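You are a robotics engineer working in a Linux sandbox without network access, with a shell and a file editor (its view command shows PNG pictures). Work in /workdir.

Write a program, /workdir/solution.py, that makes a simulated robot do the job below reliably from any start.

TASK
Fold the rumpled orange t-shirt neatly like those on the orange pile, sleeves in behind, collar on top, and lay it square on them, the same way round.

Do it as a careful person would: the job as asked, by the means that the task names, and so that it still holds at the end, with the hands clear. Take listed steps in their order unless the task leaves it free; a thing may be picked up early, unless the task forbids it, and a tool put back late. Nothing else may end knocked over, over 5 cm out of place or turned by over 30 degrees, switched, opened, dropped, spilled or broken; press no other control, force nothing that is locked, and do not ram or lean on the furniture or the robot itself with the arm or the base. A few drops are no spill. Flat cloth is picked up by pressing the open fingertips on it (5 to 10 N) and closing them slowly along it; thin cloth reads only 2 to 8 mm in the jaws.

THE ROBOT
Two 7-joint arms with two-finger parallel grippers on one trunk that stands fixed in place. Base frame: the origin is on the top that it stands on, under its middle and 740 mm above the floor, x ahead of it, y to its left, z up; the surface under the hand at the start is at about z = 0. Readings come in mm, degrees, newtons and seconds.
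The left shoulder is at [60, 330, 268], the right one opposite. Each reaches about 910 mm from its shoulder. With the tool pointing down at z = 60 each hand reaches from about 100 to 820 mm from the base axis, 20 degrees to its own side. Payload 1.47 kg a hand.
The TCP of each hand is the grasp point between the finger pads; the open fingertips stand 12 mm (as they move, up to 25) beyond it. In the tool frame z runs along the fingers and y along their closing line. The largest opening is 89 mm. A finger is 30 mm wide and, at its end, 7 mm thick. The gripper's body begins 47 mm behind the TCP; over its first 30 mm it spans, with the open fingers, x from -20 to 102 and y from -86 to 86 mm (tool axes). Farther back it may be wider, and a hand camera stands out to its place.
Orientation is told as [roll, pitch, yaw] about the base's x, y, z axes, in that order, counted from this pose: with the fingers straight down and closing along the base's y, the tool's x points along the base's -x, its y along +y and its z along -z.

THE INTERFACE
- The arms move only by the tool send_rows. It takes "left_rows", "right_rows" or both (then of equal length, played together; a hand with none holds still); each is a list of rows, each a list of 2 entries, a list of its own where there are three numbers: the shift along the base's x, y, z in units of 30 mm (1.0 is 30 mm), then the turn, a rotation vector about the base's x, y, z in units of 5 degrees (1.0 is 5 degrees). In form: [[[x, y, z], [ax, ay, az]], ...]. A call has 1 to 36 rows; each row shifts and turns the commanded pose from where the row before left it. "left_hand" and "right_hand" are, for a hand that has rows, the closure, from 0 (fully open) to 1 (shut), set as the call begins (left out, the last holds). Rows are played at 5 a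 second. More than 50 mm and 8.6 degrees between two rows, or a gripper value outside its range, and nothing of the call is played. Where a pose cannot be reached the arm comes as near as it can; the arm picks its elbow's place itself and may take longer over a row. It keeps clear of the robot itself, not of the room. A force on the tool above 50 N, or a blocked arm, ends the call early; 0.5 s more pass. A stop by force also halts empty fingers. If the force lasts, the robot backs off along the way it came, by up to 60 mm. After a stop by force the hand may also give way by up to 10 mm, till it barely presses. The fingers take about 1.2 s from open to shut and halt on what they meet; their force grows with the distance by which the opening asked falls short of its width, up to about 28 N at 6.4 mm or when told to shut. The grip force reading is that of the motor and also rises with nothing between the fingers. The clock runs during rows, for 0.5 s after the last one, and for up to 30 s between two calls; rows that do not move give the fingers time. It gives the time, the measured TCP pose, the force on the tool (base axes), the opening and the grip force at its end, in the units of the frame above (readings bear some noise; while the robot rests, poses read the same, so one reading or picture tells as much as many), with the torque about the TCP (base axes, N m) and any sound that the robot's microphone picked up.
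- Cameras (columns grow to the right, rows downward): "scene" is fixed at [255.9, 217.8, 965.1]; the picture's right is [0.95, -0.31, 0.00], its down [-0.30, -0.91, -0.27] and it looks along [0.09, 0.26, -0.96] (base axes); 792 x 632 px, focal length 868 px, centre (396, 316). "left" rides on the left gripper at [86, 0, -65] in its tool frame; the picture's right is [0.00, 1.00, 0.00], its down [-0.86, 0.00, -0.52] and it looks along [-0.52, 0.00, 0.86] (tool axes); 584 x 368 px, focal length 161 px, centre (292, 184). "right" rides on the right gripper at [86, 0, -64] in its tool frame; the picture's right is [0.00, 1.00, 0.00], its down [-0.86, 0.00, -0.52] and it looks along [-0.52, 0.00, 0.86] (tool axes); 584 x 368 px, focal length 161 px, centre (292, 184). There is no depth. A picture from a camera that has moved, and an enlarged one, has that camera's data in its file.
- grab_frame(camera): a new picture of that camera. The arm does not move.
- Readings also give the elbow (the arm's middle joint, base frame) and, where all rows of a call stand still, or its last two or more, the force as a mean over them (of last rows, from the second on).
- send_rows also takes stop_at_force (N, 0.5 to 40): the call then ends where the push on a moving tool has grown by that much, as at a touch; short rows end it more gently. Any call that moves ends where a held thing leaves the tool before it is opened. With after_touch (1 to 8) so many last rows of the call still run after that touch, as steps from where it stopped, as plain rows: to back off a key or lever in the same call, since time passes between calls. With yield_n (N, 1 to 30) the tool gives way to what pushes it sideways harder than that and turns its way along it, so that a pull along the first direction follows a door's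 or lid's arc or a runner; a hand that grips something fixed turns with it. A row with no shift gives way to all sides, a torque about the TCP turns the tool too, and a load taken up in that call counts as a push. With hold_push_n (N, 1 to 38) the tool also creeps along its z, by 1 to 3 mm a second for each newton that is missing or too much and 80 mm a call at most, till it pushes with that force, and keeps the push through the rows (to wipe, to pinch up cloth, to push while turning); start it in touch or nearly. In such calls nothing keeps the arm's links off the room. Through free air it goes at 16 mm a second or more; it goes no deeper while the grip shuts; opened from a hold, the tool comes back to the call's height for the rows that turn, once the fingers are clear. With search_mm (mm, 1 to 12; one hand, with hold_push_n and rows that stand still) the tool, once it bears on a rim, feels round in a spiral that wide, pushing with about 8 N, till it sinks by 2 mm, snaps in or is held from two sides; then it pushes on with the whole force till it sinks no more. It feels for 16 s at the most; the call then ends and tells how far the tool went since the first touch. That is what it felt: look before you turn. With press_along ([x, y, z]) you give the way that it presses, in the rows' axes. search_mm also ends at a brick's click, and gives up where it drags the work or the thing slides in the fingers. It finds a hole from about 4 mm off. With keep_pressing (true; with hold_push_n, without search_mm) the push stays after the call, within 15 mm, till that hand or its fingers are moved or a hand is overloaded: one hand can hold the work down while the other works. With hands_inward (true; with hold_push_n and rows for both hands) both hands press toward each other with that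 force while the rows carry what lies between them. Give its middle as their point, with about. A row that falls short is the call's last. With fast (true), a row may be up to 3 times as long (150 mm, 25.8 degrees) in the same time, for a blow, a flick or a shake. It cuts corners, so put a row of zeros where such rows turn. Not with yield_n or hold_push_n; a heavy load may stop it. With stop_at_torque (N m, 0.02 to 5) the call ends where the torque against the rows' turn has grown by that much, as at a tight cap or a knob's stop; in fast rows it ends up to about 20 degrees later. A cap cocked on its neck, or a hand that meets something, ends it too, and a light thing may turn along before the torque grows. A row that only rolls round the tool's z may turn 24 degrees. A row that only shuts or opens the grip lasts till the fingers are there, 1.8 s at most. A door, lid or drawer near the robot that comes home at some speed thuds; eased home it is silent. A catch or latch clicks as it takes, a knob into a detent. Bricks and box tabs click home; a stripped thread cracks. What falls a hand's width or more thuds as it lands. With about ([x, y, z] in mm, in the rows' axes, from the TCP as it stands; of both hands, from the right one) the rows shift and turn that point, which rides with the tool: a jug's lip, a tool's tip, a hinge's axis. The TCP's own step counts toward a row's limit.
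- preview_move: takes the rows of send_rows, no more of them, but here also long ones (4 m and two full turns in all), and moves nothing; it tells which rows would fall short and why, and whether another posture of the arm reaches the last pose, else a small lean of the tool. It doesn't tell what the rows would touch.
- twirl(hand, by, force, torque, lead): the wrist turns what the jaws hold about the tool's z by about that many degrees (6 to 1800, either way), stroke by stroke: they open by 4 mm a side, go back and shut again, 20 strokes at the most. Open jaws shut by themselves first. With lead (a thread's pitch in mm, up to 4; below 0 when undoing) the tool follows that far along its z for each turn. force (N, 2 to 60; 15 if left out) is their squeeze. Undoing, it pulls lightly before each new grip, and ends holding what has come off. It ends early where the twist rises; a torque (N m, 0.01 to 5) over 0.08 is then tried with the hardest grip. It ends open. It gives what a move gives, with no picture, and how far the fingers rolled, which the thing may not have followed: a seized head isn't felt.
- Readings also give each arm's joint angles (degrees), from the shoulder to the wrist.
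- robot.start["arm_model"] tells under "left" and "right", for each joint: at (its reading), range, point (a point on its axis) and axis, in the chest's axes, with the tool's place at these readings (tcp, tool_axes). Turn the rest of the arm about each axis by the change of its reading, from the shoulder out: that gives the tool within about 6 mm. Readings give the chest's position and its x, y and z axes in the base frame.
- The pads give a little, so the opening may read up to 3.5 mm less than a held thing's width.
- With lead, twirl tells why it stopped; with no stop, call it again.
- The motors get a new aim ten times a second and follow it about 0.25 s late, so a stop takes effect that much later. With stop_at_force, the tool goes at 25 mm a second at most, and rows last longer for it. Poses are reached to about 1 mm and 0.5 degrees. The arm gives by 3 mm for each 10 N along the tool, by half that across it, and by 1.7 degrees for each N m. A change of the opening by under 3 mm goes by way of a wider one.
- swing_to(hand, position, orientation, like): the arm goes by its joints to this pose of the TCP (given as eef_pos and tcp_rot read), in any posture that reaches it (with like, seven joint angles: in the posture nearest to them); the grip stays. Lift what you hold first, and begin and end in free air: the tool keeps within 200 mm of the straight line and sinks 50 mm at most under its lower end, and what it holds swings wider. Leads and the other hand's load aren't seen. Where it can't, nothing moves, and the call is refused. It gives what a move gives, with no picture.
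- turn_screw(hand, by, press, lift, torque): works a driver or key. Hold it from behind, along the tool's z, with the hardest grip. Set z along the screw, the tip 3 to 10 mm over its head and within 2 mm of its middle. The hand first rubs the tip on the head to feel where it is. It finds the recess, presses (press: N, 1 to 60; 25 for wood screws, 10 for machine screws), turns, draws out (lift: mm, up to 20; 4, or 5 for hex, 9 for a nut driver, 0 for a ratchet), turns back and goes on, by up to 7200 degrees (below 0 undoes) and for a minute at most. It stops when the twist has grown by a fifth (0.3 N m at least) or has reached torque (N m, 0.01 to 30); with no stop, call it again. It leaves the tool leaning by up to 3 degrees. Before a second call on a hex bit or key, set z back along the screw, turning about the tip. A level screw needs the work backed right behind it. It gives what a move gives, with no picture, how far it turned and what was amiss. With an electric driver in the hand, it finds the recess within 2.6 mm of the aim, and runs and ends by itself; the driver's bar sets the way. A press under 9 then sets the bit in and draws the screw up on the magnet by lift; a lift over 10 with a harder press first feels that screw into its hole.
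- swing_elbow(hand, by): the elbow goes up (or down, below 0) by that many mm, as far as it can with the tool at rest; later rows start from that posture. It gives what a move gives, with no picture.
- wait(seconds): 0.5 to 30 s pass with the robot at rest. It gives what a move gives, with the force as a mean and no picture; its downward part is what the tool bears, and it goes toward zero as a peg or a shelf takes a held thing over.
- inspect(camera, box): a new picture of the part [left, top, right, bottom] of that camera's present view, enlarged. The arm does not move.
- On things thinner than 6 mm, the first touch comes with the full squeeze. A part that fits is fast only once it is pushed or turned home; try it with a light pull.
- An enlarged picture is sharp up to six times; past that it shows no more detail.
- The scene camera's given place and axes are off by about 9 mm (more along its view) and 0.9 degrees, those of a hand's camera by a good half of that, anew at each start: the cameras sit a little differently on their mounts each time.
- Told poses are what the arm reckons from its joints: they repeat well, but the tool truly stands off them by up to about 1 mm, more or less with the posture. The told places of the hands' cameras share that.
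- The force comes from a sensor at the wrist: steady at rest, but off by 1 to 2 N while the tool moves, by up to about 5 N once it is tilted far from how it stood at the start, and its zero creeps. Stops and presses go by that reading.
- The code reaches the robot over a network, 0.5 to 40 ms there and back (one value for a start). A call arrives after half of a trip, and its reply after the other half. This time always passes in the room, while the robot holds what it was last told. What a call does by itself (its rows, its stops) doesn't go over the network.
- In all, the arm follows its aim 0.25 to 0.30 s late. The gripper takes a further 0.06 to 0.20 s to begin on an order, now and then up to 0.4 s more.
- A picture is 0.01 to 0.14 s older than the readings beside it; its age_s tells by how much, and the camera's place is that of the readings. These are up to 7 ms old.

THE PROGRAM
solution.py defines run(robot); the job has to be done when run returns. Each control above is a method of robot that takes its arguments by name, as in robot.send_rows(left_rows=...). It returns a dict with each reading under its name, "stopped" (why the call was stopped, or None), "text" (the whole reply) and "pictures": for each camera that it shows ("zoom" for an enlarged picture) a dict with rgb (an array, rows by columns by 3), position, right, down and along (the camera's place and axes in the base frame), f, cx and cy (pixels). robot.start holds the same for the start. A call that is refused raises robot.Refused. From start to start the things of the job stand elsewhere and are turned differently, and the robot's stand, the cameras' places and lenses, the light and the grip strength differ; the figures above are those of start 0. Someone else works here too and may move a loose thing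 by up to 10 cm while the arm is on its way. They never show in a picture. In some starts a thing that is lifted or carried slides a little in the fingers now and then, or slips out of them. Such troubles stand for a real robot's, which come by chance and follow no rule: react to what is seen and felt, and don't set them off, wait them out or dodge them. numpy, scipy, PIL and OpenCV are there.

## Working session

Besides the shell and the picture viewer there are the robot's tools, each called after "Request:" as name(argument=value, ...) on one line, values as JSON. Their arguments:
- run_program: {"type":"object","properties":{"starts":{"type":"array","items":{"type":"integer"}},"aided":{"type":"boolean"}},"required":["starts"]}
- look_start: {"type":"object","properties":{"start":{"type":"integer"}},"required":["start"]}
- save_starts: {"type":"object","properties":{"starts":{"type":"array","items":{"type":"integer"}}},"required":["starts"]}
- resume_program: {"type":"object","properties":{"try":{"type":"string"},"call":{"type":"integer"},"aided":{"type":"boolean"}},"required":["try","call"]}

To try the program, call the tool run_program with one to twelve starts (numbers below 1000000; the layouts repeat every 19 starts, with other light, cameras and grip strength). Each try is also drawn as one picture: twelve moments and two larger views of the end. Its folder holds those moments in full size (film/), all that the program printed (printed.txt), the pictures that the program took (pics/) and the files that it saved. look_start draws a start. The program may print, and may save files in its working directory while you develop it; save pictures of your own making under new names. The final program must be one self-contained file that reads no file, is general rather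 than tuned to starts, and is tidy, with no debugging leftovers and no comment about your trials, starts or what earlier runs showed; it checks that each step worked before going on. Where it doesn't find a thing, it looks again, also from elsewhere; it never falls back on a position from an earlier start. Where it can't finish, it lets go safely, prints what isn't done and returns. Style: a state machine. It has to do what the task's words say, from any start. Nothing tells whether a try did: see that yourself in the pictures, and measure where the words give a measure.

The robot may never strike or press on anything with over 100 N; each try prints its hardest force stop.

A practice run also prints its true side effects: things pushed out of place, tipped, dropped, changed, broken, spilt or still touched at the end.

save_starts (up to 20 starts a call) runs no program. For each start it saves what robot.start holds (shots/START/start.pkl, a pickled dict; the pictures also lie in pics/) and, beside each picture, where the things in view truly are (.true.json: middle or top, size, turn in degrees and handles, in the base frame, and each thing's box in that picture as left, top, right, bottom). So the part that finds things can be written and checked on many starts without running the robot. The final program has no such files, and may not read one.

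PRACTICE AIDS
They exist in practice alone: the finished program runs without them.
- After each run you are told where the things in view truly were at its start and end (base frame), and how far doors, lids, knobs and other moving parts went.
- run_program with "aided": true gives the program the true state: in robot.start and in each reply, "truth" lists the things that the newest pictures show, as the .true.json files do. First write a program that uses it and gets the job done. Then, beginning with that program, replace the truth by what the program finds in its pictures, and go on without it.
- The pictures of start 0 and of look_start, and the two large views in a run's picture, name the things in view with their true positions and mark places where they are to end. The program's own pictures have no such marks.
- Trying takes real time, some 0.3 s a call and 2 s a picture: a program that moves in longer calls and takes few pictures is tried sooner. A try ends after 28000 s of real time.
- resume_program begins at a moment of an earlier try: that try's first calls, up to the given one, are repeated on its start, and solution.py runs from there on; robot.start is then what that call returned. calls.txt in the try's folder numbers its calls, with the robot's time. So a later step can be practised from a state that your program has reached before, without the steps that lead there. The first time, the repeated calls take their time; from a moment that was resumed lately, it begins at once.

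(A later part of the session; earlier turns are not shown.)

View /workdir/pics/left.jpg

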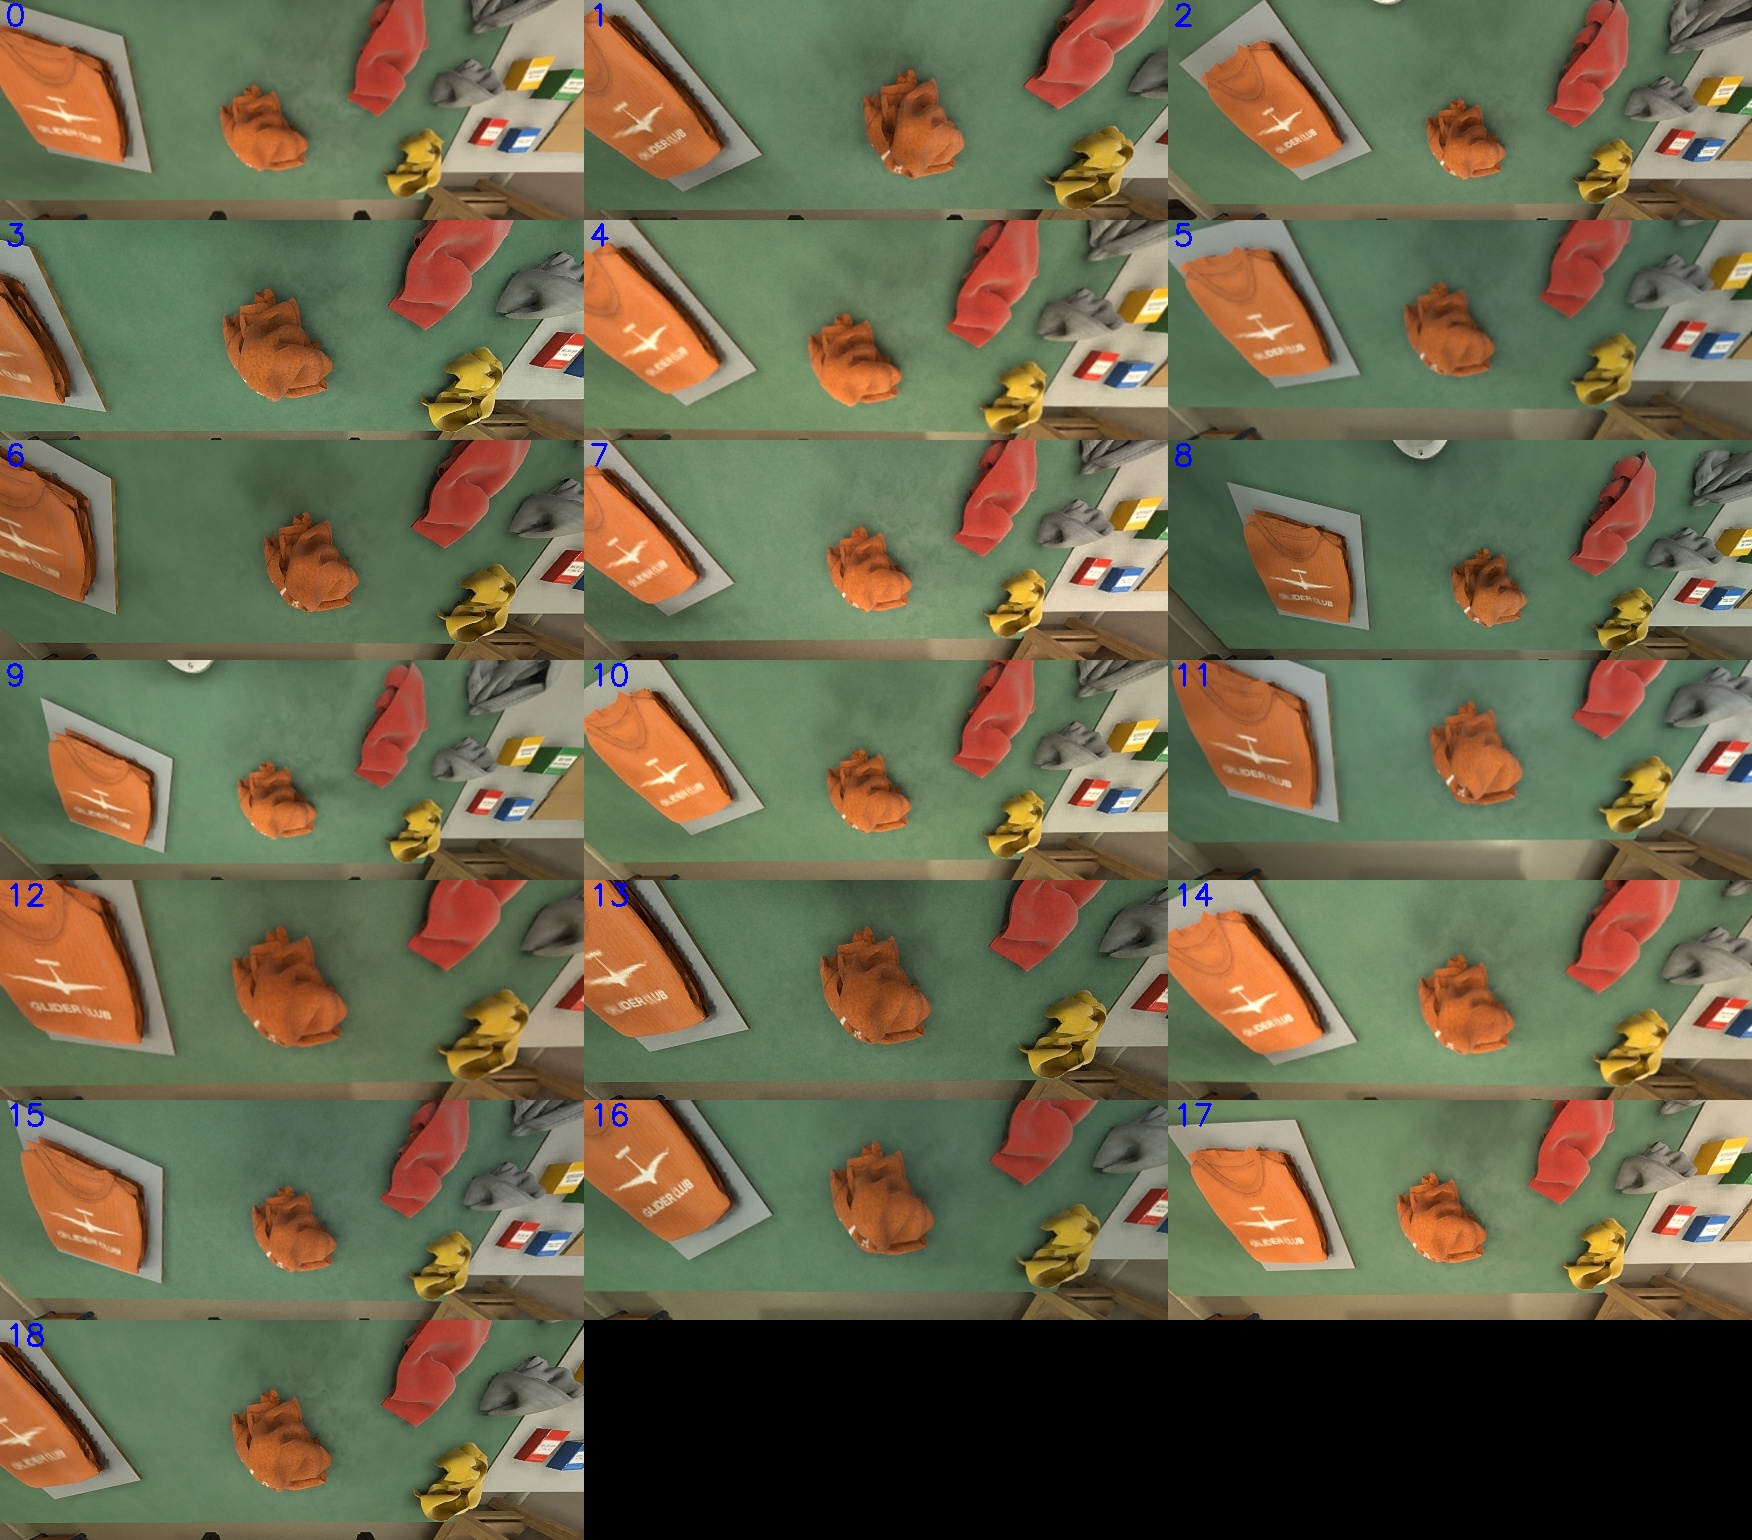

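Request:
look_start(start=17)

```text
clock: 0.0
left_eef_pos: [393.9, 528.6, 369.6]
left_tcp_rot: [0.0, -0.1, 0.2]
left_contact_force: [0.0, 0.0, 0.0]
left_torque: [0.0, 0.0, 0.0]
left_gripper_width: 88.8
left_finger_force: 0.1
left_joint angles: [-61.5, -19.0, 24.9, 110.9, 8.0, 86.5, 141.9]
left_elbow: [55.0, 274.8, 561.0]
right_eef_pos: [387.5, 58.2, 336.7]
right_tcp_rot: [0.0, 0.0, 0.0]
right_contact_force: [0.0, 0.0, 0.0]
right_torque: [0.0, 0.0, 0.0]
right_gripper_width: 88.8
right_finger_force: 0.1
right_joint angles: [45.8, 5.8, 4.4, 92.1, -0.5, 82.0, -129.8]
right_elbow: [114.2, -267.8, 554.0]
chest position: [-0.1, -0.0, 267.9]
chest axes: [[1.0, -0.0002, 0.0], [0.0002, 1.0, 0.0], [0.0, 0.0, 1.0]]
pictures: runs/002_start17/pics/000_scene.png, runs/002_start17/pics/000_right.png, runs/002_start17/pics/000_left.png
```

```bash
mkdir -p /workdir/dev && cd /workdir/dev && cat > lib.py <<'EOF'
import math, time, pickle, os
import numpy as np, cv2
from scipy.spatial.transform import Rotation as Rot

R0 = np.diag([-1.0, 1.0, -1.0])
def ori(roll=0, pitch=0, yaw=0):
    return Rot.from_euler('xyz', [roll, pitch, yaw], degrees=True).as_matrix() @ R0
def rpy(R):
    return Rot.from_matrix(R @ R0).as_euler('xyz', degrees=True)

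class Bot:
    def __init__(s, robot):
        s.r = robot; s.last = robot.start; s.n = 0; s.t0 = time.time()
        s.cmd = {h: s.pose(h) for h in ('left', 'right')}
    def pose(s, h):
        return np.array(s.last[h + '_eef_pos'], float), ori(*s.last[h + '_tcp_rot'])
    def took(s, rep, tag=''):
        s.last = {**s.last, **rep}
        l = s.last
        print('[%.0fs real, clock %s] %s stop=%s' % (time.time() - s.t0, l.get('clock'), tag, rep.get('stopped')))
        for h in ('left', 'right'):
            print('     ', h, l[h + '_eef_pos'], l[h + '_tcp_rot'], 'F', l[h + '_contact_force'], 'w', l[h + '_gripper_width'], l[h + '_finger_force'])
        for t in rep.get('truth') or []:
            if isinstance(t, dict) and t.get('name') == 'orange t-shirt': print('      ', t)
        return rep
    def path(s, left=None, right=None, step=40., turn=7., lh=None, rh=None, still=0, tag='', **kw):
        """left/right: list of waypoints (pos, R or None), same count"""
        ways = {h: w for h, w in (('left', left), ('right', right)) if w is not None}
        cur = {h: s.pose(h) for h in ways}
        rows = {h: [] for h in ways}
        for k in range(len(next(iter(ways.values())))):
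            d = {}
            for h, w in ways.items():
                p, R = w[k]
                p = cur[h][0] if p is None else np.array(p, float)
                R = cur[h][1] if R is None else R
                d[h] = (p - cur[h][0], Rot.from_matrix(R @ cur[h][1].T).as_rotvec(degrees=True))
                cur[h] = (p, R)
            n = max(1, *[math.ceil(max(np.linalg.norm(a) / step, np.linalg.norm(b) / turn)) for a, b in d.values()])
            for h in ways:
                rows[h] += [[(d[h][0] / n / 30).tolist(), (d[h][1] / n / 5).tolist()]] * n
        for h in ways: rows[h] += [[[0, 0, 0], [0, 0, 0]]] * still
        N = len(next(iter(rows.values())))
        for i in range(0, N, 36):
            a = {h + '_rows': rows[h][i:i + 36] for h in ways}
            if lh is not None: a['left_hand'] = lh
            if rh is not None: a['right_hand'] = rh
            rep = s.took(s.r.send_rows(**a, **kw), tag)
            if rep['stopped']: print(rep['text']); break
        return rep
    def go(s, h, p=None, R=None, grip=None, **kw):
        return s.path(**{h: [(p, R)], h[0] + 'h': grip}, **kw)
    def snap(s, cam, name, box=None):
        rep = s.r.grab_frame(camera=cam) if box is None else s.r.inspect(camera=cam, box=box)
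        pic = rep['pictures']['zoom' if box is not None else cam]
        pickle.dump({'pic': pic, 'truth': rep.get('truth'), 'read': {k: v for k, v in s.last.items() if k not in ('pictures',)}}, open(name + '.pkl', 'wb'))
        cv2.imwrite(name + '.jpg', pic['rgb'][..., ::-1])
        print('[%.0fs real] snap' % (time.time() - s.t0), name, pic['rgb'].shape, pic['f'], pic['cx'], pic['cy'])
        for t in rep.get('truth') or []:
            if isinstance(t, dict) and t.get('name') == 'orange t-shirt': print('      ', t)
        return pic
EOF
cat > e1.py <<'EOF'
def run(robot):
    b = Bot(robot)
    print(os.getcwd(), robot.start.keys())
    b.path(left=[((400, 480, 520), ori(0, 31, 0))], right=[((400, -250, 520), ori(0, 31, 0))])
    print(b.last['text']); print(list(b.last['pictures']))
    b.snap('left', 'l_top'); b.snap('right', 'r_top'); b.snap('scene', 's0')
    b.snap('left', 'l_zoom', [192, 84, 392, 284])
    b.snap('left', 'l_zoom2', [0, 0, 584, 368])
    b.go('left', (392, 490, 200), ori())
    b.go('left', (392, 490, 60))
    b.go('left', grip=1.0, still=8)
    b.path(left=[((392, 490, 300), None), ((420, 450, 620), None)], right=[((450, -50, 350), ori(-50, 0, 0) @ R0.T @ ori(0, 0, 90))])if False else None
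    b.path(left=[((392, 490, 300), None), ((420, 450, 600), None)])
    b.snap('scene', 's1'); b.snap('left', 'l1'); b.snap('right', 'r1')
EOF
cat lib.py e1.py > ../solution.py
```

```text
(no output)
```

Request:
run_program(starts=[0], aided=true)

```text
start 0: the program ran to its end; ended at 14 s after 13 calls; force stops 0; side effects: shirt is still touched; picture: runs/003_start0/film.png
truly, at the start (base frame, mm): orange t-shirt middle [392.0, 481.0, 35.0], its own corners (two of the hem, then the upper outer ends) [[397.0, 562.0, 2.0], [415.0, 486.0, 1.0], [294.0, 464.0, 1.0], [465.0, 542.0, 3.0]], the middle of its top edge [339.0, 390.0, 2.0], 17% lying open; folded orange t-shirt middle [322.0, 55.0, 40.0], turned 77.0 degrees; folded orange t-shirt middle [312.0, 58.0, 19.0], turned 74.0 degrees; shirt board middle [316.0, 54.0, 5.0], turned 76.0 degrees; red terry cloth middle [223.0, 747.0, 20.0], its own corners [[233.0, 721.0, 3.0], [119.0, 722.0, 3.0], [110.0, 750.0, 3.0], [306.0, 680.0, 3.0]], 26% lying open
truly, at the end (base frame, mm): orange t-shirt middle [422.0, 454.0, 512.0], its own corners (two of the hem, then the upper outer ends) [[411.0, 494.0, 444.0], [441.0, 454.0, 506.0], [355.0, 440.0, 406.0], [460.0, 508.0, 363.0]], the middle of its top edge [423.0, 389.0, 403.0], 12% lying open
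.0, 11.0], [460.0, 590.0, 4.0], [292.0, 512.0, 4.0], [327.0, 384.0, 12.0]], 'top_z': 85.0, 'own_corners': [[397.0, 562.0, 2.0], [415.0, 486.0, 1.0], [294.0, 465.0, 1.0], [465.0, 542.0, 3.0]], 'lies_open': 0.17, 'neck': [339.0, 390.0, 2.0]}
[47s real, clock 10.6]  stop=None
      left [392.9, 489.7, 60.0] [-0.1, 0.1, 0.1] F [0.0, -0.1, 2.0] w 16.7 27.5
      right [400.0, -249.9, 520.4] [0.1, 31.1, 0.1] F [0.0, 0.1, 0.2] w 88.7 0.1
       {'name': 'orange t-shirt', 'centre': [393.0, 487.0, 25.0], 'corners': [[479.0, 447.0, 11.0], [453.0, 593.0, 5.0], [293.0, 519.0, 3.0], [330.0, 393.0, 4.0]], 'top_z': 84.0, 'own_corners': [[397.0, 563.0, 2.0], [417.0, 484.0, 2.0], [295.0, 468.0, 1.0], [466.0, 543.0, 3.0]], 'lies_open': 0.16, 'neck': [342.0, 391.0, 8.0]}
[81s real, clock 14.4]  stop=None
      left [418.7, 450.9, 594.3] [-0.1, 0.2, 0.1] F [0.4, 0.1, -0.4] w 16.7 28.2
      right [400.0, -249.8, 520.4] [0.1, 31.1, 0.1] F [0.1, 0.1, 0.1] w 88.7 0.1
       {'name': 'orange t-shirt', 'centre': [421.0, 455.0, 512.0], 'corners': [[545.0, 460.0, 395.0], [448.0, 520.0, 368.0], [320.0, 454.0, 504.0], [358.0, 396.0, 501.0]], 'top_z': 619.0, 'own_corners': [[411.0, 495.0, 445.0], [440.0, 454.0, 506.0], [355.0, 440.0, 406.0], [459.0, 508.0, 363.0]], 'lies_open': 0.12, 'neck': [422.0, 389.0, 403.0]}
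[81s real] snap s1 (632, 792, 3) 868.2 396.0 316.0
       {'name': 'orange t-shirt', 'centre': [422.0, 455.0, 512.0], 'corners': [[545.0, 460.0, 395.0], [448.0, 520.0, 368.0], [320.0, 454.0, 503.0], [358.0, 396.0, 501.0]], 'top_z': 619.0, 'own_corners': [[411.0, 494.0, 445.0], [441.0, 454.0, 506.0], [355.0, 440.0, 406.0], [459.0, 508.0, 363.0]], 'lies_open': 0.12, 'neck': [422.0, 389.0, 403.0]}
[82s real] snap l1 (368, 584, 3) 161.4 292.0 184.0
       {'name': 'orange t-shirt', 'centre': [422.0, 455.0, 512.0], 'corners': [[545.0, 460.0, 395.0], [448.0, 520.0, 368.0], [320.0, 453.0, 503.0], [359.0, 396.0, 500.0]], 'top_z': 619.0, 'own_corners': [[411.0, 494.0, 444.0], [441.0, 454.0, 506.0], [355.0, 440.0, 406.0], [460.0, 508.0, 363.0]], 'lies_open': 0.12, 'neck': [422.0, 388.0, 403.0]}
[83s real] snap r1 (368, 584, 3) 161.4 292.0 184.0
       {'name': 'orange t-shirt', 'centre': [422.0, 454.0, 512.0], 'corners': [[545.0, 459.0, 395.0], [449.0, 520.0, 368.0], [321.0, 453.0, 503.0], [352.0, 398.0, 504.0]], 'top_z': 619.0, 'own_corners': [[411.0, 494.0, 444.0], [441.0, 454.0, 506.0], [355.0, 440.0, 406.0], [460.0, 508.0, 363.0]], 'lies_open': 0.12, 'neck': [423.0, 389.0, 403.0]}
```

```bash
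cd /workdir/runs/003_start0; ls -R . | head -60; cut -c1-250 printed.txt | head -70; cat calls.txt | cut -c1-200; which gcc g++ cc clang rustc; pip list 2>/dev/null | head -40
```

```text
.:
calls.txt
film
film.png
l1.jpg
l1.pkl
l_top.jpg
l_top.pkl
l_zoom.jpg
l_zoom.pkl
l_zoom2.jpg
l_zoom2.pkl
pics
printed.txt
r1.jpg
r1.pkl
r_top.jpg
r_top.pkl
s0.jpg
s0.pkl
s1.jpg
s1.pkl
solution.py

./film:
00_0s.png
01_0s.png
02_2s.png
03_2s.png
04_2s.png
05_11s.png
06_11s.png
07_14s.png
08_14s.png
09_14s.png
10_14s.png
11_14s.png

./pics:
000_left.json
000_left.png
000_right.json
000_right.png
000_scene.json
000_scene.png
002_left.json
002_left.png
003_right.json
003_right.png
004_scene.json
004_scene.png
005_zoom.json
005_zoom.png
006_zoom.json
006_zoom.png
012_scene.json
012_scene.png
013_left.json
013_left.png
014_right.json
/workdir/runs/003_start0 dict_keys(['stopped', 'text', 'clock', 'left_eef_pos', 'left_tcp_rot', 'left_contact_force', 'left_torque', 'left_gripper_width', 'left_finger_force', 'left_joint angles', 'left_elbow', 'right_eef_pos', 'right_tcp_rot', 'righ
[1s real, clock 2.3]  stop=None
      left [399.8, 482.0, 514.0] [0.1, 29.8, -0.1] F [0.2, 0.0, 0.5] w 88.7 0.0
      right [400.2, -250.2, 520.6] [0.2, 30.9, 0.1] F [0.2, 0.2, 0.0] w 88.7 0.0
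       {'name': 'orange t-shirt', 'centre': [392.0, 481.0, 35.0], 'corners': [[477.0, 443.0, 10.0], [460.0, 589.0, 4.0], [292.0, 509.0, 6.0], [326.0, 384.0, 10.0]], 'top_z': 128.0, 'own_corners': [[397.0, 562.0, 2.0], [415.0, 486.0, 1.0], [294.0, 464
clock: 2.3
left_eef_pos: [399.8, 482.0, 514.0]
left_tcp_rot: [0.1, 29.8, -0.1]
left_contact_force: [0.2, 0.0, 0.5]
left_torque: [-0.01, -0.01, 0.0]
left_gripper_width: 88.7
left_finger_force: 0.0
left_joint angles: [-21.9, 29.2, 17.5, 25.4, -25.5, 154.4, 155.2]
left_elbow: [239.2, 385.0, 498.9]
left hand out of reach, approached as far as the arm can: row 8 (row 8: the arm is stretched; short by 6.0 mm and 1.0 degrees)
right_eef_pos: [400.2, -250.2, 520.6]
right_tcp_rot: [0.2, 30.9, 0.1]
right_contact_force: [0.2, 0.2, 0.0]
right_torque: [-0.02, 0.02, 0.01]
right_gripper_width: 88.7
right_finger_force: 0.0
right_joint angles: [7.5, 24.4, 1.5, 31.5, 9.7, 154.4, -163.4]
right_elbow: [227.0, -307.1, 513.0]
left joints allow a turn about the tool's z of: [320.0, -10.0]
right joints allow a turn about the tool's z of: [250.0, -10.0]
chest position: [-0.2, 0.2, 268.0]
chest axes: [[1.0, -0.0001, 0.0], [0.0001, 1.0, 0.0], [0.0, 0.0, 1.0]]
[]
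[2s real] snap l_top (368, 584, 3) 161.4 292.0 184.0
       {'name': 'orange t-shirt', 'centre': [392.0, 481.0, 35.0], 'corners': [[477.0, 443.0, 10.0], [460.0, 589.0, 4.0], [292.0, 509.0, 6.0], [326.0, 384.0, 10.0]], 'top_z': 128.0, 'own_corners': [[397.0, 562.0, 2.0], [415.0, 486.0, 1.0], [294.0, 464
[3s real] snap r_top (368, 584, 3) 161.4 292.0 184.0
       {'name': 'orange t-shirt', 'centre': [392.0, 481.0, 35.0], 'corners': [[477.0, 443.0, 10.0], [460.0, 589.0, 4.0], [292.0, 509.0, 6.0], [326.0, 384.0, 10.0]], 'top_z': 128.0, 'own_corners': [[397.0, 562.0, 2.0], [415.0, 486.0, 1.0], [294.0, 464
[3s real] snap s0 (632, 792, 3) 868.2 396.0 316.0
       {'name': 'orange t-shirt', 'centre': [392.0, 481.0, 35.0], 'corners': [[477.0, 443.0, 10.0], [460.0, 589.0, 4.0], [292.0, 509.0, 6.0], [326.0, 384.0, 10.0]], 'top_z': 128.0, 'own_corners': [[397.0, 562.0, 2.0], [415.0, 486.0, 1.0], [294.0, 464
[4s real] snap l_zoom (368, 584, 3) 297.0 292.0 184.0
       {'name': 'orange t-shirt', 'centre': [392.0, 481.0, 35.0], 'corners': [[477.0, 443.0, 10.0], [460.0, 589.0, 4.0], [292.0, 509.0, 6.0], [326.0, 384.0, 10.0]], 'top_z': 128.0, 'own_corners': [[397.0, 562.0, 2.0], [415.0, 486.0, 1.0], [294.0, 464
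[4s real] snap l_zoom2 (368, 584, 3) 161.4 292.0 184.0
       {'name': 'orange t-shirt', 'centre': [392.0, 481.0, 35.0], 'corners': [[477.0, 443.0, 10.0], [460.0, 589.0, 4.0], [292.0, 509.0, 6.0], [326.0, 384.0, 10.0]], 'top_z': 128.0, 'own_corners': [[397.0, 562.0, 2.0], [415.0, 486.0, 1.0], [294.0, 464
[5s real, clock 4.9]  stop=None
      left [390.8, 489.8, 201.5] [-0.2, 0.5, 0.1] F [0.6, 0.1, 0.1] w 88.7 0.1
      right [400.0, -250.0, 520.4] [0.1, 31.1, 0.1] F [0.0, 0.2, 0.1] w 88.7 0.0
       {'name': 'orange t-shirt', 'centre': [392.0, 481.0, 35.0], 'corners': [[477.0, 443.0, 10.0], [460.0, 589.0, 4.0], [292.0, 509.0, 6.0], [326.0, 384.0, 10.0]], 'top_z': 128.0, 'own_corners': [[397.0, 562.0, 2.0], [415.0, 486.0, 1.0], [294.0, 464
[10s real, clock 6.2]  stop=None
      left [391.5, 489.3, 58.9] [-0.2, 0.4, 0.1] F [0.1, -0.6, 0.4] w 88.7 0.2
      right [400.0, -250.0, 520.5] [0.1, 31.1, 0.1] F [-0.1, 0.2, 0.2] w 88.7 0.1
       {'name': 'orange t-shirt', 'centre': [392.0, 481.0, 27.0], 'corners': [[477.0, 443.0, 11.0], [460.0, 590.0, 4.0], [292.0, 512.0, 4.0], [327.0, 384.0, 12.0]], 'top_z': 85.0, 'own_corners': [[397.0, 562.0, 2.0], [415.0, 486.0, 1.0], [294.0, 465.
[47s real, clock 10.6]  stop=None
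      left [392.9, 489.7, 60.0] [-0.1, 0.1, 0.1] F [0.0, -0.1, 2.0] w 16.7 27.5
      right [400.0, -249.9, 520.4] [0.1, 31.1, 0.1] F [0.0, 0.1, 0.2] w 88.7 0.1
       {'name': 'orange t-shirt', 'centre': [393.0, 487.0, 25.0], 'corners': [[479.0, 447.0, 11.0], [453.0, 593.0, 5.0], [293.0, 519.0, 3.0], [330.0, 393.0, 4.0]], 'top_z': 84.0, 'own_corners': [[397.0, 563.0, 2.0], [417.0, 484.0, 2.0], [295.0, 468.0
[81s real, clock 14.4]  stop=None
      left [418.7, 450.9, 594.3] [-0.1, 0.2, 0.1] F [0.4, 0.1, -0.4] w 16.7 28.2
      right [400.0, -249.8, 520.4] [0.1, 31.1, 0.1] F [0.1, 0.1, 0.1] w 88.7 0.1
       {'name': 'orange t-shirt', 'centre': [421.0, 455.0, 512.0], 'corners': [[545.0, 460.0, 395.0], [448.0, 520.0, 368.0], [320.0, 454.0, 504.0], [358.0, 396.0, 501.0]], 'top_z': 619.0, 'own_corners': [[411.0, 495.0, 445.0], [440.0, 454.0, 506.0], 
[81s real] snap s1 (632, 792, 3) 868.2 396.0 316.0
       {'name': 'orange t-shirt', 'centre': [422.0, 455.0, 512.0], 'corners': [[545.0, 460.0, 395.0], [448.0, 520.0, 368.0], [320.0, 454.0, 503.0], [358.0, 396.0, 501.0]], 'top_z': 619.0, 'own_corners': [[411.0, 494.0, 445.0], [441.0, 454.0, 506.0], 
[82s real] snap l1 (368, 584, 3) 161.4 292.0 184.0
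       {'name': 'orange t-shirt', 'centre': [422.0, 455.0, 512.0], 'corners': [[545.0, 460.0, 395.0], [448.0, 520.0, 368.0], [320.0, 453.0, 503.0], [359.0, 396.0, 500.0]], 'top_z': 619.0, 'own_corners': [[411.0, 494.0, 444.0], [441.0, 454.0, 506.0], 
[83s real] snap r1 (368, 584, 3) 161.4 292.0 184.0
       {'name': 'orange t-shirt', 'centre': [422.0, 454.0, 512.0], 'corners': [[545.0, 459.0, 395.0], [449.0, 520.0, 368.0], [321.0, 453.0, 503.0], [352.0, 398.0, 504.0]], 'top_z': 619.0, 'own_corners': [[411.0, 494.0, 444.0], [441.0, 454.0, 506.0], 
1 2.3 s send_rows
2 2.3 s grab_frame
3 2.4 s grab_frame
4 2.4 s grab_frame
5 2.4 s inspect
6 2.4 s inspect
7 4.9 s send_rows
8 6.2 s send_rows
9 10.6 s send_rows
10 14.4 s send_rows
11 14.4 s grab_frame
12 14.4 s grab_frame
13 14.4 s grab_framewhich: no gcc in (/usr/local/sbin:/usr/local/bin:/usr/sbin:/usr/bin:/sbin:/bin)
which: no g++ in (/usr/local/sbin:/usr/local/bin:/usr/sbin:/usr/bin:/sbin:/bin)
which: no cc in (/usr/local/sbin:/usr/local/bin:/usr/sbin:/usr/bin:/sbin:/bin)
which: no clang in (/usr/local/sbin:/usr/local/bin:/usr/sbin:/usr/bin:/sbin:/bin)
which: no rustc in (/usr/local/sbin:/usr/local/bin:/usr/sbin:/usr/bin:/sbin:/bin)
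```

View /workdir/runs/003_start0/film.png

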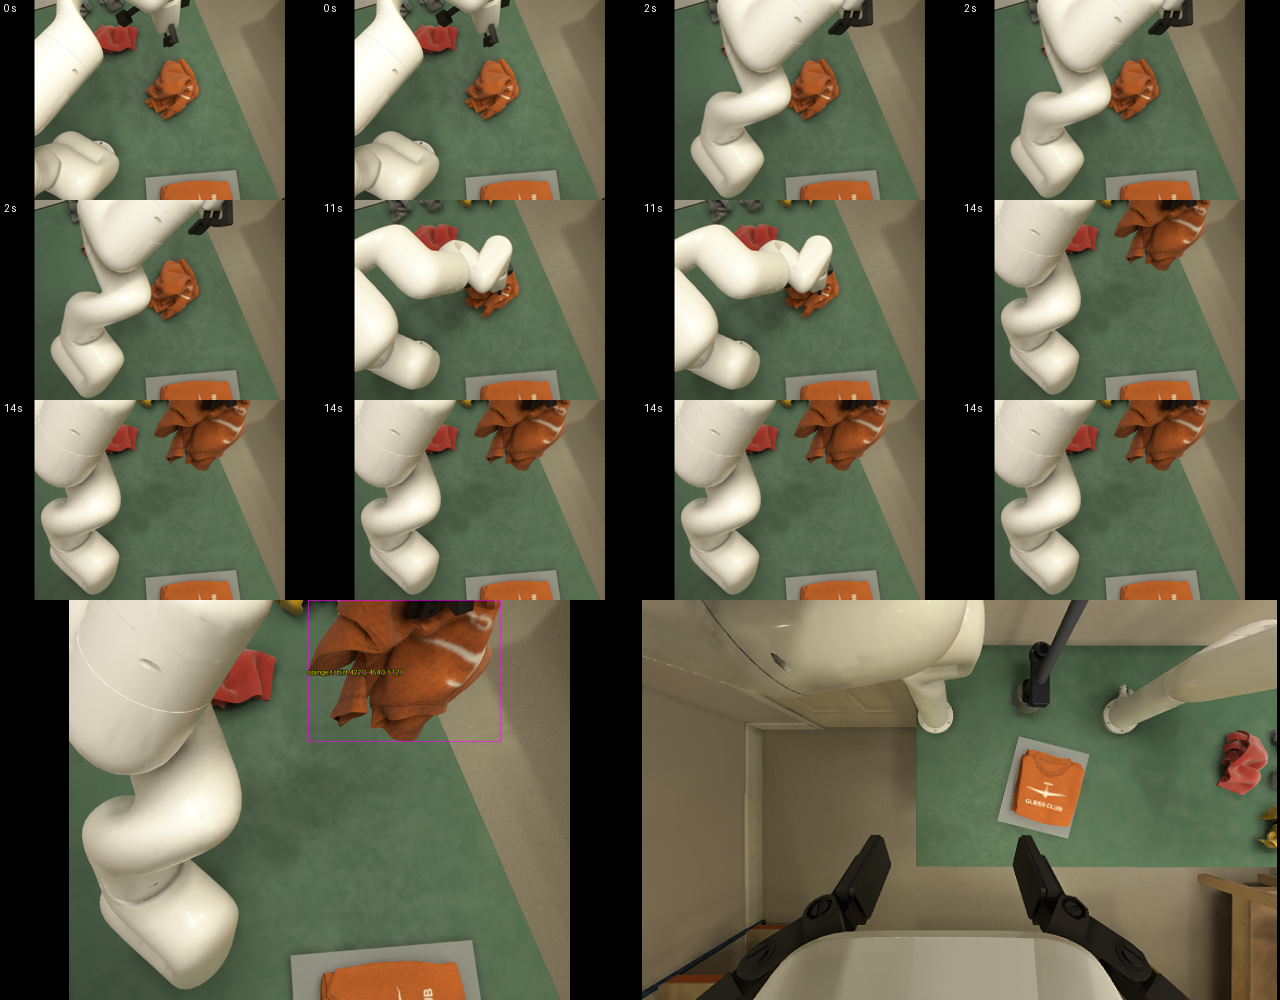

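```bash
cd /workdir/dev; cat > vis.py <<'EOF'
import numpy as np, cv2, pickle
def proj(pic, P):
    d = np.asarray(P, float) - pic['position']
    z = d @ pic['along']
    return np.stack([pic['cx'] + pic['f'] * (d @ pic['right']) / z, pic['cy'] + pic['f'] * (d @ pic['down']) / z], -1), z
def ortho(pic, x0, x1, y0, y1, z=0, res=1.0, grid=True):
    # rows = x (down = +x), cols = y (right = +y)
    xs = np.arange(x0, x1, res); ys = np.arange(y0, y1, res)
    X, Y = np.meshgrid(xs, ys, indexing='ij')
    uv, d = proj(pic, np.stack([X, Y, np.full_like(X, z)], -1))
    uv[d < 10] = -10
    im = cv2.remap(pic['rgb'], uv[..., 0].astype('f4') - .5, uv[..., 1].astype('f4') - .5, cv2.INTER_CUBIC)[..., ::-1].copy()
    if grid:
        for x in range(int(np.ceil(x0 / 100)) * 100, int(x1), 100):
            for y in range(int(np.ceil(y0 / 100)) * 100, int(y1), 100):
                cv2.drawMarker(im, (int((y - y0) / res), int((x - x0) / res)), (255, 255, 0), cv2.MARKER_CROSS, 6, 1)
            cv2.putText(im, str(x), (2, int((x - x0) / res) + 4), 0, .4, (255, 255, 0), 1)
        for y in range(int(np.ceil(y0 / 100)) * 100, int(y1), 100):
            cv2.putText(im, str(y), (int((y - y0) / res) - 12, 12), 0, .4, (255, 255, 0), 1)
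    return im
def load(f): return pickle.load(open(f, 'rb'))
def sheet(ims, cols, path):
    h = max(i.shape[0] for i in ims); w = max(i.shape[1] for i in ims)
    ims = [cv2.copyMakeBorder(i, 0, h - i.shape[0], 0, w - i.shape[1], 0) for i in ims]
    while len(ims) % cols: ims.append(ims[0] * 0)
    cv2.imwrite(path, np.vstack([np.hstack(ims[j:j + cols]) for j in range(0, len(ims), cols)]))
EOF
python3 -c "
from vis import *
d='../runs/003_start0/'
a=ortho(load(d+'l_top.pkl')['pic'],-300,750,-500,1200,res=1.3)
b=ortho(load(d+'r_top.pkl')['pic'],-300,750,-500,1200,res=1.3)
sheet([a,b],1,'../pics/a.jpg')
sheet([cv2.imread(d+n+'.jpg') for n in ('l_top','r_top','l_zoom','l1','r1')],2,'../pics/b.jpg')
"
```

```text
(no output)
```

View /workdir/pics/a.jpg

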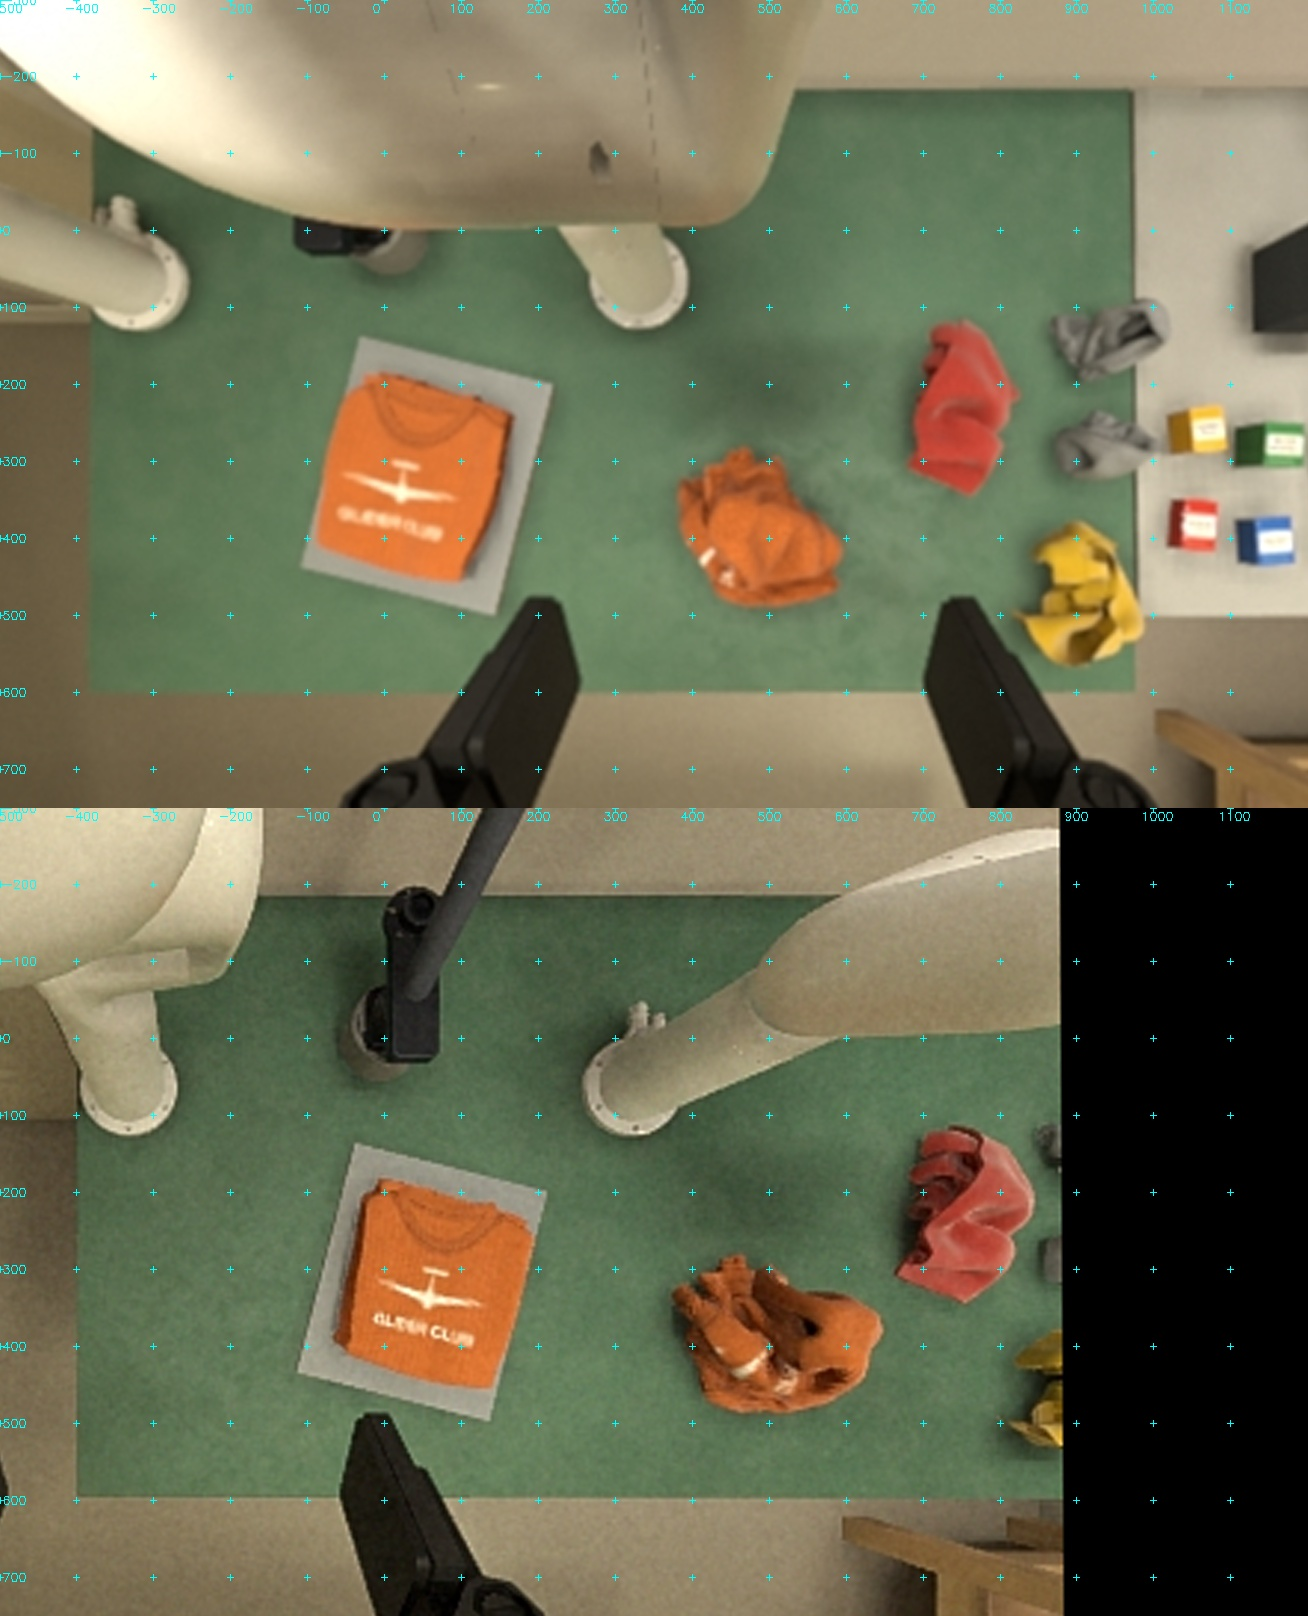

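View /workdir/pics/b.jpg

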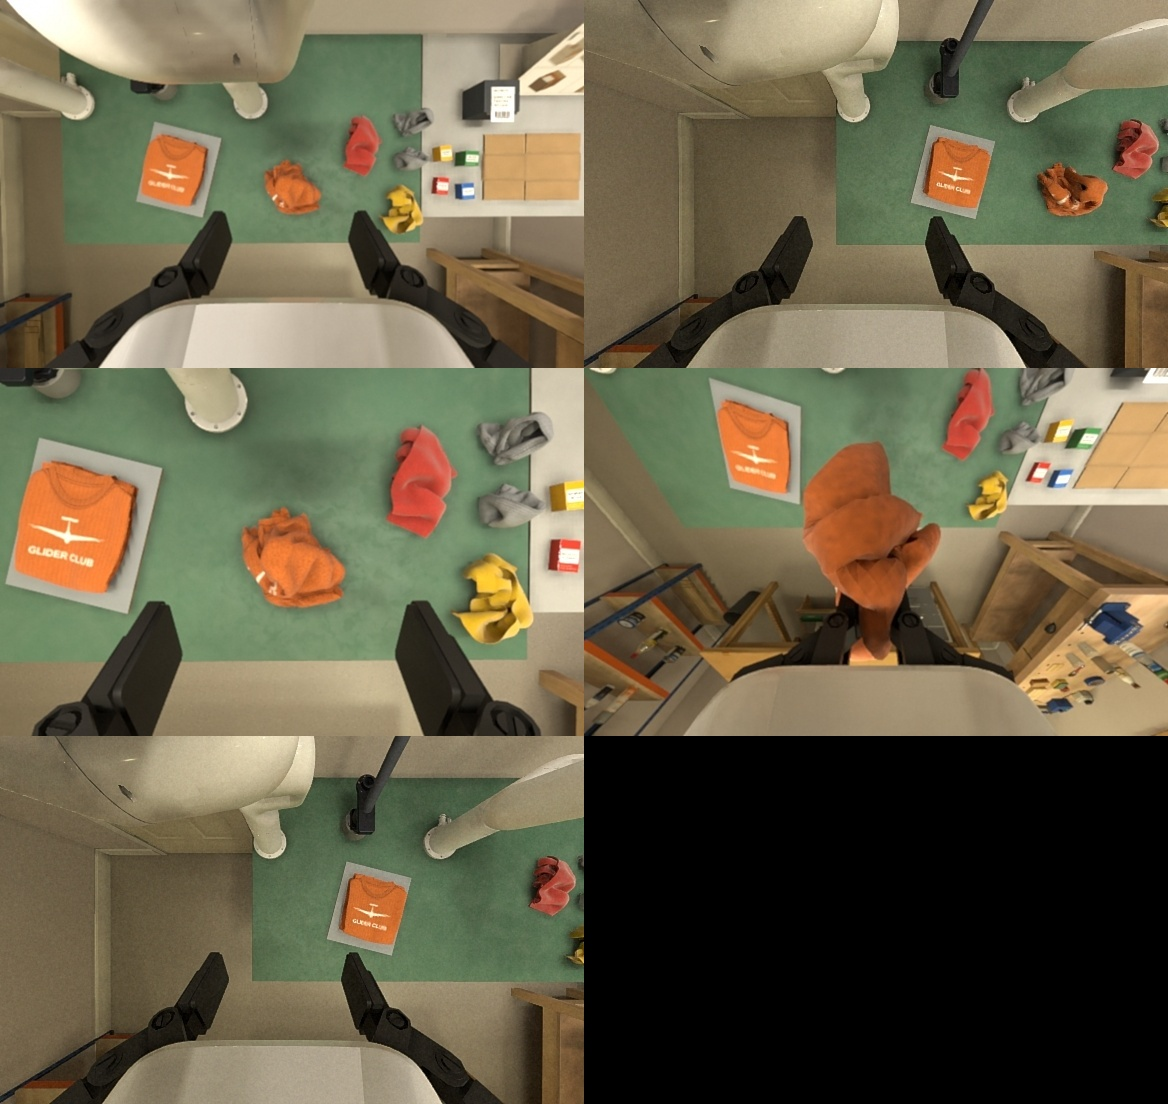

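```bash
cd /workdir/dev; cat > kin.py <<'EOF'
import numpy as np, pickle
from scipy.spatial.transform import Rotation as Rot
from lib import ori, rpy
class Arm:
    def __init__(s, m, chest):
        s.at = np.array(m['at']); s.ax = np.array(m['axis']); s.ax /= np.linalg.norm(s.ax, axis=1)[:, None]
        s.pt = np.array(m['point']) + chest; s.tcp = np.array(m['tcp']) + chest
        s.R = Rot.from_matrix(np.array(m['tool_axes']).T).as_matrix(); s.rng = np.array(m['range'])
        s.K = [np.array([[0, -a[2], a[1]], [a[2], 0, -a[0]], [-a[1], a[0], 0]]) for a in s.ax]
    def fk(s, q):
        R = np.eye(3); t = np.zeros(3); A = []; P = []
        for i, th in enumerate(np.radians(np.asarray(q) - s.at)):
            A.append(R @ s.ax[i]); P.append(R @ s.pt[i] + t)
            Ri = np.eye(3) + np.sin(th) * s.K[i] + (1 - np.cos(th)) * s.K[i] @ s.K[i]
            t = R @ (s.pt[i] - Ri @ s.pt[i]) + t; R = R @ Ri
        return R @ s.tcp + t, R @ s.R, np.array(A), np.array(P)
    def ik(s, p, R, q, it=80, margin=4):
        q = np.array(q, float); mid = s.rng.mean(1); half = (s.rng[:, 1] - s.rng[:, 0]) / 2
        for k in range(it):
            pp, RR, A, P = s.fk(q)
            e = np.r_[(p - pp) / 300, Rot.from_matrix(R @ RR.T).as_rotvec()]
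            if np.abs(e).max() < 1e-3 and k > 5: break
            J = np.vstack([np.cross(A, pp - P).T / 300, A.T])
            Ji = J.T @ np.linalg.inv(J @ J.T + 1e-3 * np.eye(6))
            u = (q - mid) / half
            dq = Ji @ e + (np.eye(7) - Ji @ J) @ (-0.1 * u ** 5) * (k < it - 10)
            dq *= min(1, 0.3 / np.abs(dq).max())
            q = np.clip(q + np.degrees(dq), s.rng[:, 0] + margin, s.rng[:, 1] - margin)
        pp, RR, A, P = s.fk(q)
        return q, np.linalg.norm(p - pp), np.degrees(np.linalg.norm(Rot.from_matrix(R @ RR.T).as_rotvec())), P
st = pickle.load(open('/workdir/shots/0/start.pkl', 'rb'))
ARM = {h: Arm(st['arm_model'][h], np.array([0, 0, 268.])) for h in ('left', 'right')}
def aim(z, x):
    z = np.array(z, float); z /= np.linalg.norm(z); x = np.array(x, float); x -= z * (x @ z); x /= np.linalg.norm(x)
    return np.column_stack([x, np.cross(z, x), z])
EOF
python3 -c "
from kin import *
np.set_printoptions(precision=1,suppress=True,linewidth=200)
for h in ARM:
    a=ARM[h]
    p,R,A,P=a.fk(np.zeros(7)); print(h,p,R,A,P,sep='\n')
print(ARM['left'].fk([-21.9, 29.2, 17.5, 25.4, -25.5, 154.4, 155.2])[0])
"; python3 -c "import numba" ; python3 -c "
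import pkgutil; print([m.name for m in pkgutil.iter_modules() if 'site-packages' in str(m.module_finder.path)])"; lscpu | head -20
```

```text
left
[ -40.9  330.1 1150.3]
[[-1. -0. -0.]
 [ 0. -1.  0.]
 [-0.  0.  1.]]
[[ 0.  0. -1.]
 [-0.  1.  0.]
 [-0. -0. -1.]
 [ 0.  1.  0.]
 [-0.  0. -1.]
 [ 0.  1. -0.]
 [ 0. -0. -1.]]
[[  60.   330.   268. ]
 [  60.   330.   268. ]
 [  60.1  330.   561.1]
 [ 112.5  330.   561. ]
 [  35.   330.   903.5]
 [  35.   330.   903.5]
 [ -41.   330.1 1000.5]]
right
[ -40.9 -330.  1150.3]
[[-1. -0.  0.]
 [ 0. -1. -0.]
 [ 0. -0.  1.]]
[[ 0.  0.  1.]
 [ 0.  1.  0.]
 [ 0. -0.  1.]
 [ 0.  1.  0.]
 [ 0. -0.  1.]
 [ 0.  1.  0.]
 [ 0. -0.  1.]]
[[  60.  -330.   268. ]
 [  60.  -330.   268. ]
 [  60.  -330.   561.1]
 [ 112.5 -330.   561. ]
 [  35.  -330.   903.5]
 [  35.  -330.   903.5]
 [ -41.  -330.  1000.5]]
[399.8 482.3 514.1]
['OpenGL', 'PIL', 'absl', 'etils', 'fsspec', 'glfw', 'importlib_resources', 'mujoco', 'numpy', 'scipy', 'typing_extensions', 'zipp']Traceback (most recent call last):
  File "<string>", line 1, in <module>
    import numba
ModuleNotFoundError: No module named 'numba'
bash: lscpu: command not found
```

```bash
cd /workdir/dev; cat >> lib.py <<'EOF'

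def tool(az, tilt, spin=0):
    a, t = np.radians([az, tilt])
    z = np.array([np.sin(t) * np.cos(a), np.sin(t) * np.sin(a), -np.cos(t)])
    x = np.array([np.cos(t) * np.cos(a), np.cos(t) * np.sin(a), np.sin(t)])
    return np.column_stack([x, np.cross(z, x), z]) @ Rot.from_euler('z', spin, degrees=True).as_matrix()
def start_no():
    return int(os.getcwd().rsplit('start', 1)[1].split('_')[0])
def shirt(rep):
    for t in rep.get('truth') or []:
        if t.get('name') == 'orange t-shirt': return t
def swing(b, h, p, R, like=None):
    kw = {'like': list(map(float, like))} if like is not None else {}
    return b.took(b.r.swing_to(hand=h, position=list(map(float, p)), orientation=rpy(R).tolist(), **kw), 'swing')
EOF
sed -i "s/print('      ', t)/print('      ', {k: t[k] for k in ('centre','own_corners','neck','lies_open','top_z')})/" lib.py
sed -i "s/'w', l\[h + '_gripper_width'\], l\[h + '_finger_force'\])/'w', l[h + '_gripper_width'], l[h + '_finger_force'], 'q', np.round(l[h + '_joint angles']).astype(int).tolist())/" lib.py
python3 -c "
from kin import *
from lib import *
np.set_printoptions(precision=0,suppress=True,linewidth=200)
q={'left':[-20,-20,0,90,0,90,0],'right':[30,0,0,90,0,60,0]}
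for h,p,R in [('left',(300,450,650),tool(25,31)),('left',(300,465,100),tool(25,0)),('left',(400,430,500),tool(20,30)),('left',(400,430,820),tool(20,90)),('left',(400,430,900),tool(20,90)),('right',(450,-100,500),tool(80,110)),('right',(400,350,20),tool(65,35)),('right',(400,430,20),tool(65,50))]:
    r=ARM[h].ik(np.array(p,float),R,q[h]); print(h,p,r[0],round(r[1],1),round(r[2],1),r[3][3],r[3][4]); q[h]=r[0]
"
cat > e2.py <<'EOF'
def run(robot):
    b = Bot(robot); n = start_no()
    swing(b, 'left', (300, 450, 600), tool(25, 31), [-25, -20, 0, 100, 0, 90, 0])
    swing(b, 'right', (450, -100, 500), tool(80, 110), [30, 0, 0, 90, 0, 0, 0])
    print(b.last['text'])
    b.snap('left', 'l_top'); b.snap('left', 'l_z1', [212, 100, 372, 200]); b.snap('left', 'l_z2', [100, 60, 260, 160])
    if n == 0:
        b.go('left', (300, 465, 160), tool(25, 0), grip=0.45)
        b.go('left', (300, 465, 45))
        b.go('left', (300, 465, 5), stop_at_force=5)
        b.go('left', grip=1.0, still=3, hold_push_n=7)
        print(b.last['text'])
    else:
        b.go('left', (395, 500, 200), tool(25, 0), grip=0.45)
        b.go('left', (395, 500, 95))
        b.go('left', grip=1.0)
    b.path(left=[((400, 430, 500), tool(20, 30)), ((400, 430, 850), tool(20, 90))], step=48, turn=8.4, still=3)
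    b.snap('right', 'r1'); b.snap('right', 'r2', [146, 20, 438, 300]); b.snap('left', 'l1'); b.snap('scene', 's1')
    b.took(robot.wait(seconds=2), 'wait')
    b.took(robot.wait(seconds=2), 'wait')
EOF
cat lib.py e2.py > ../solution.py
```

```text
left (300, 450, 650) [-22. -36.  -2.  84.  -2. 101.   1.] 0.0 0.0 [-60. 284. 537.] [125. 369. 822.]
left (300, 465, 100) [-23. -27.  -8. 165.  -5.  41.  -1.] 0.0 0.0 [-22. 303. 553.] [232. 432. 347.]
left (400, 430, 500) [-17. -41.   1. 118.  -1.  73.   4.] 0.0 0.0 [-84. 284. 524.] [221. 370. 676.]
left (400, 430, 820) [-19. -43.   2. 106.  -4.  27.   5.] 0.0 0.0 [-91. 274. 518.] [166. 352. 744.]
left (400, 430, 900) [-19. -31.   2.  81.  -4.  40.   4.] 0.0 0.0 [-40. 293. 546.] [166. 351. 824.]
right (450, -100, 500) [  91.  -66.  -59.  139.   81.   31. -128.] 0.0 0.0 [ 108. -585.  413.] [ 348. -334.  460.]
right (400, 350, 20) [ 94.  68. -43.  75.  81.  27. -48.] 0.1 0.0 [ 75. -42. 342.] [271. 208. 193.]
right (400, 430, 20) [ 87.  81. -38.  51.  88.  13. -50.] 0.0 0.0 [106. -36. 271.] [254. 255. 141.]
```

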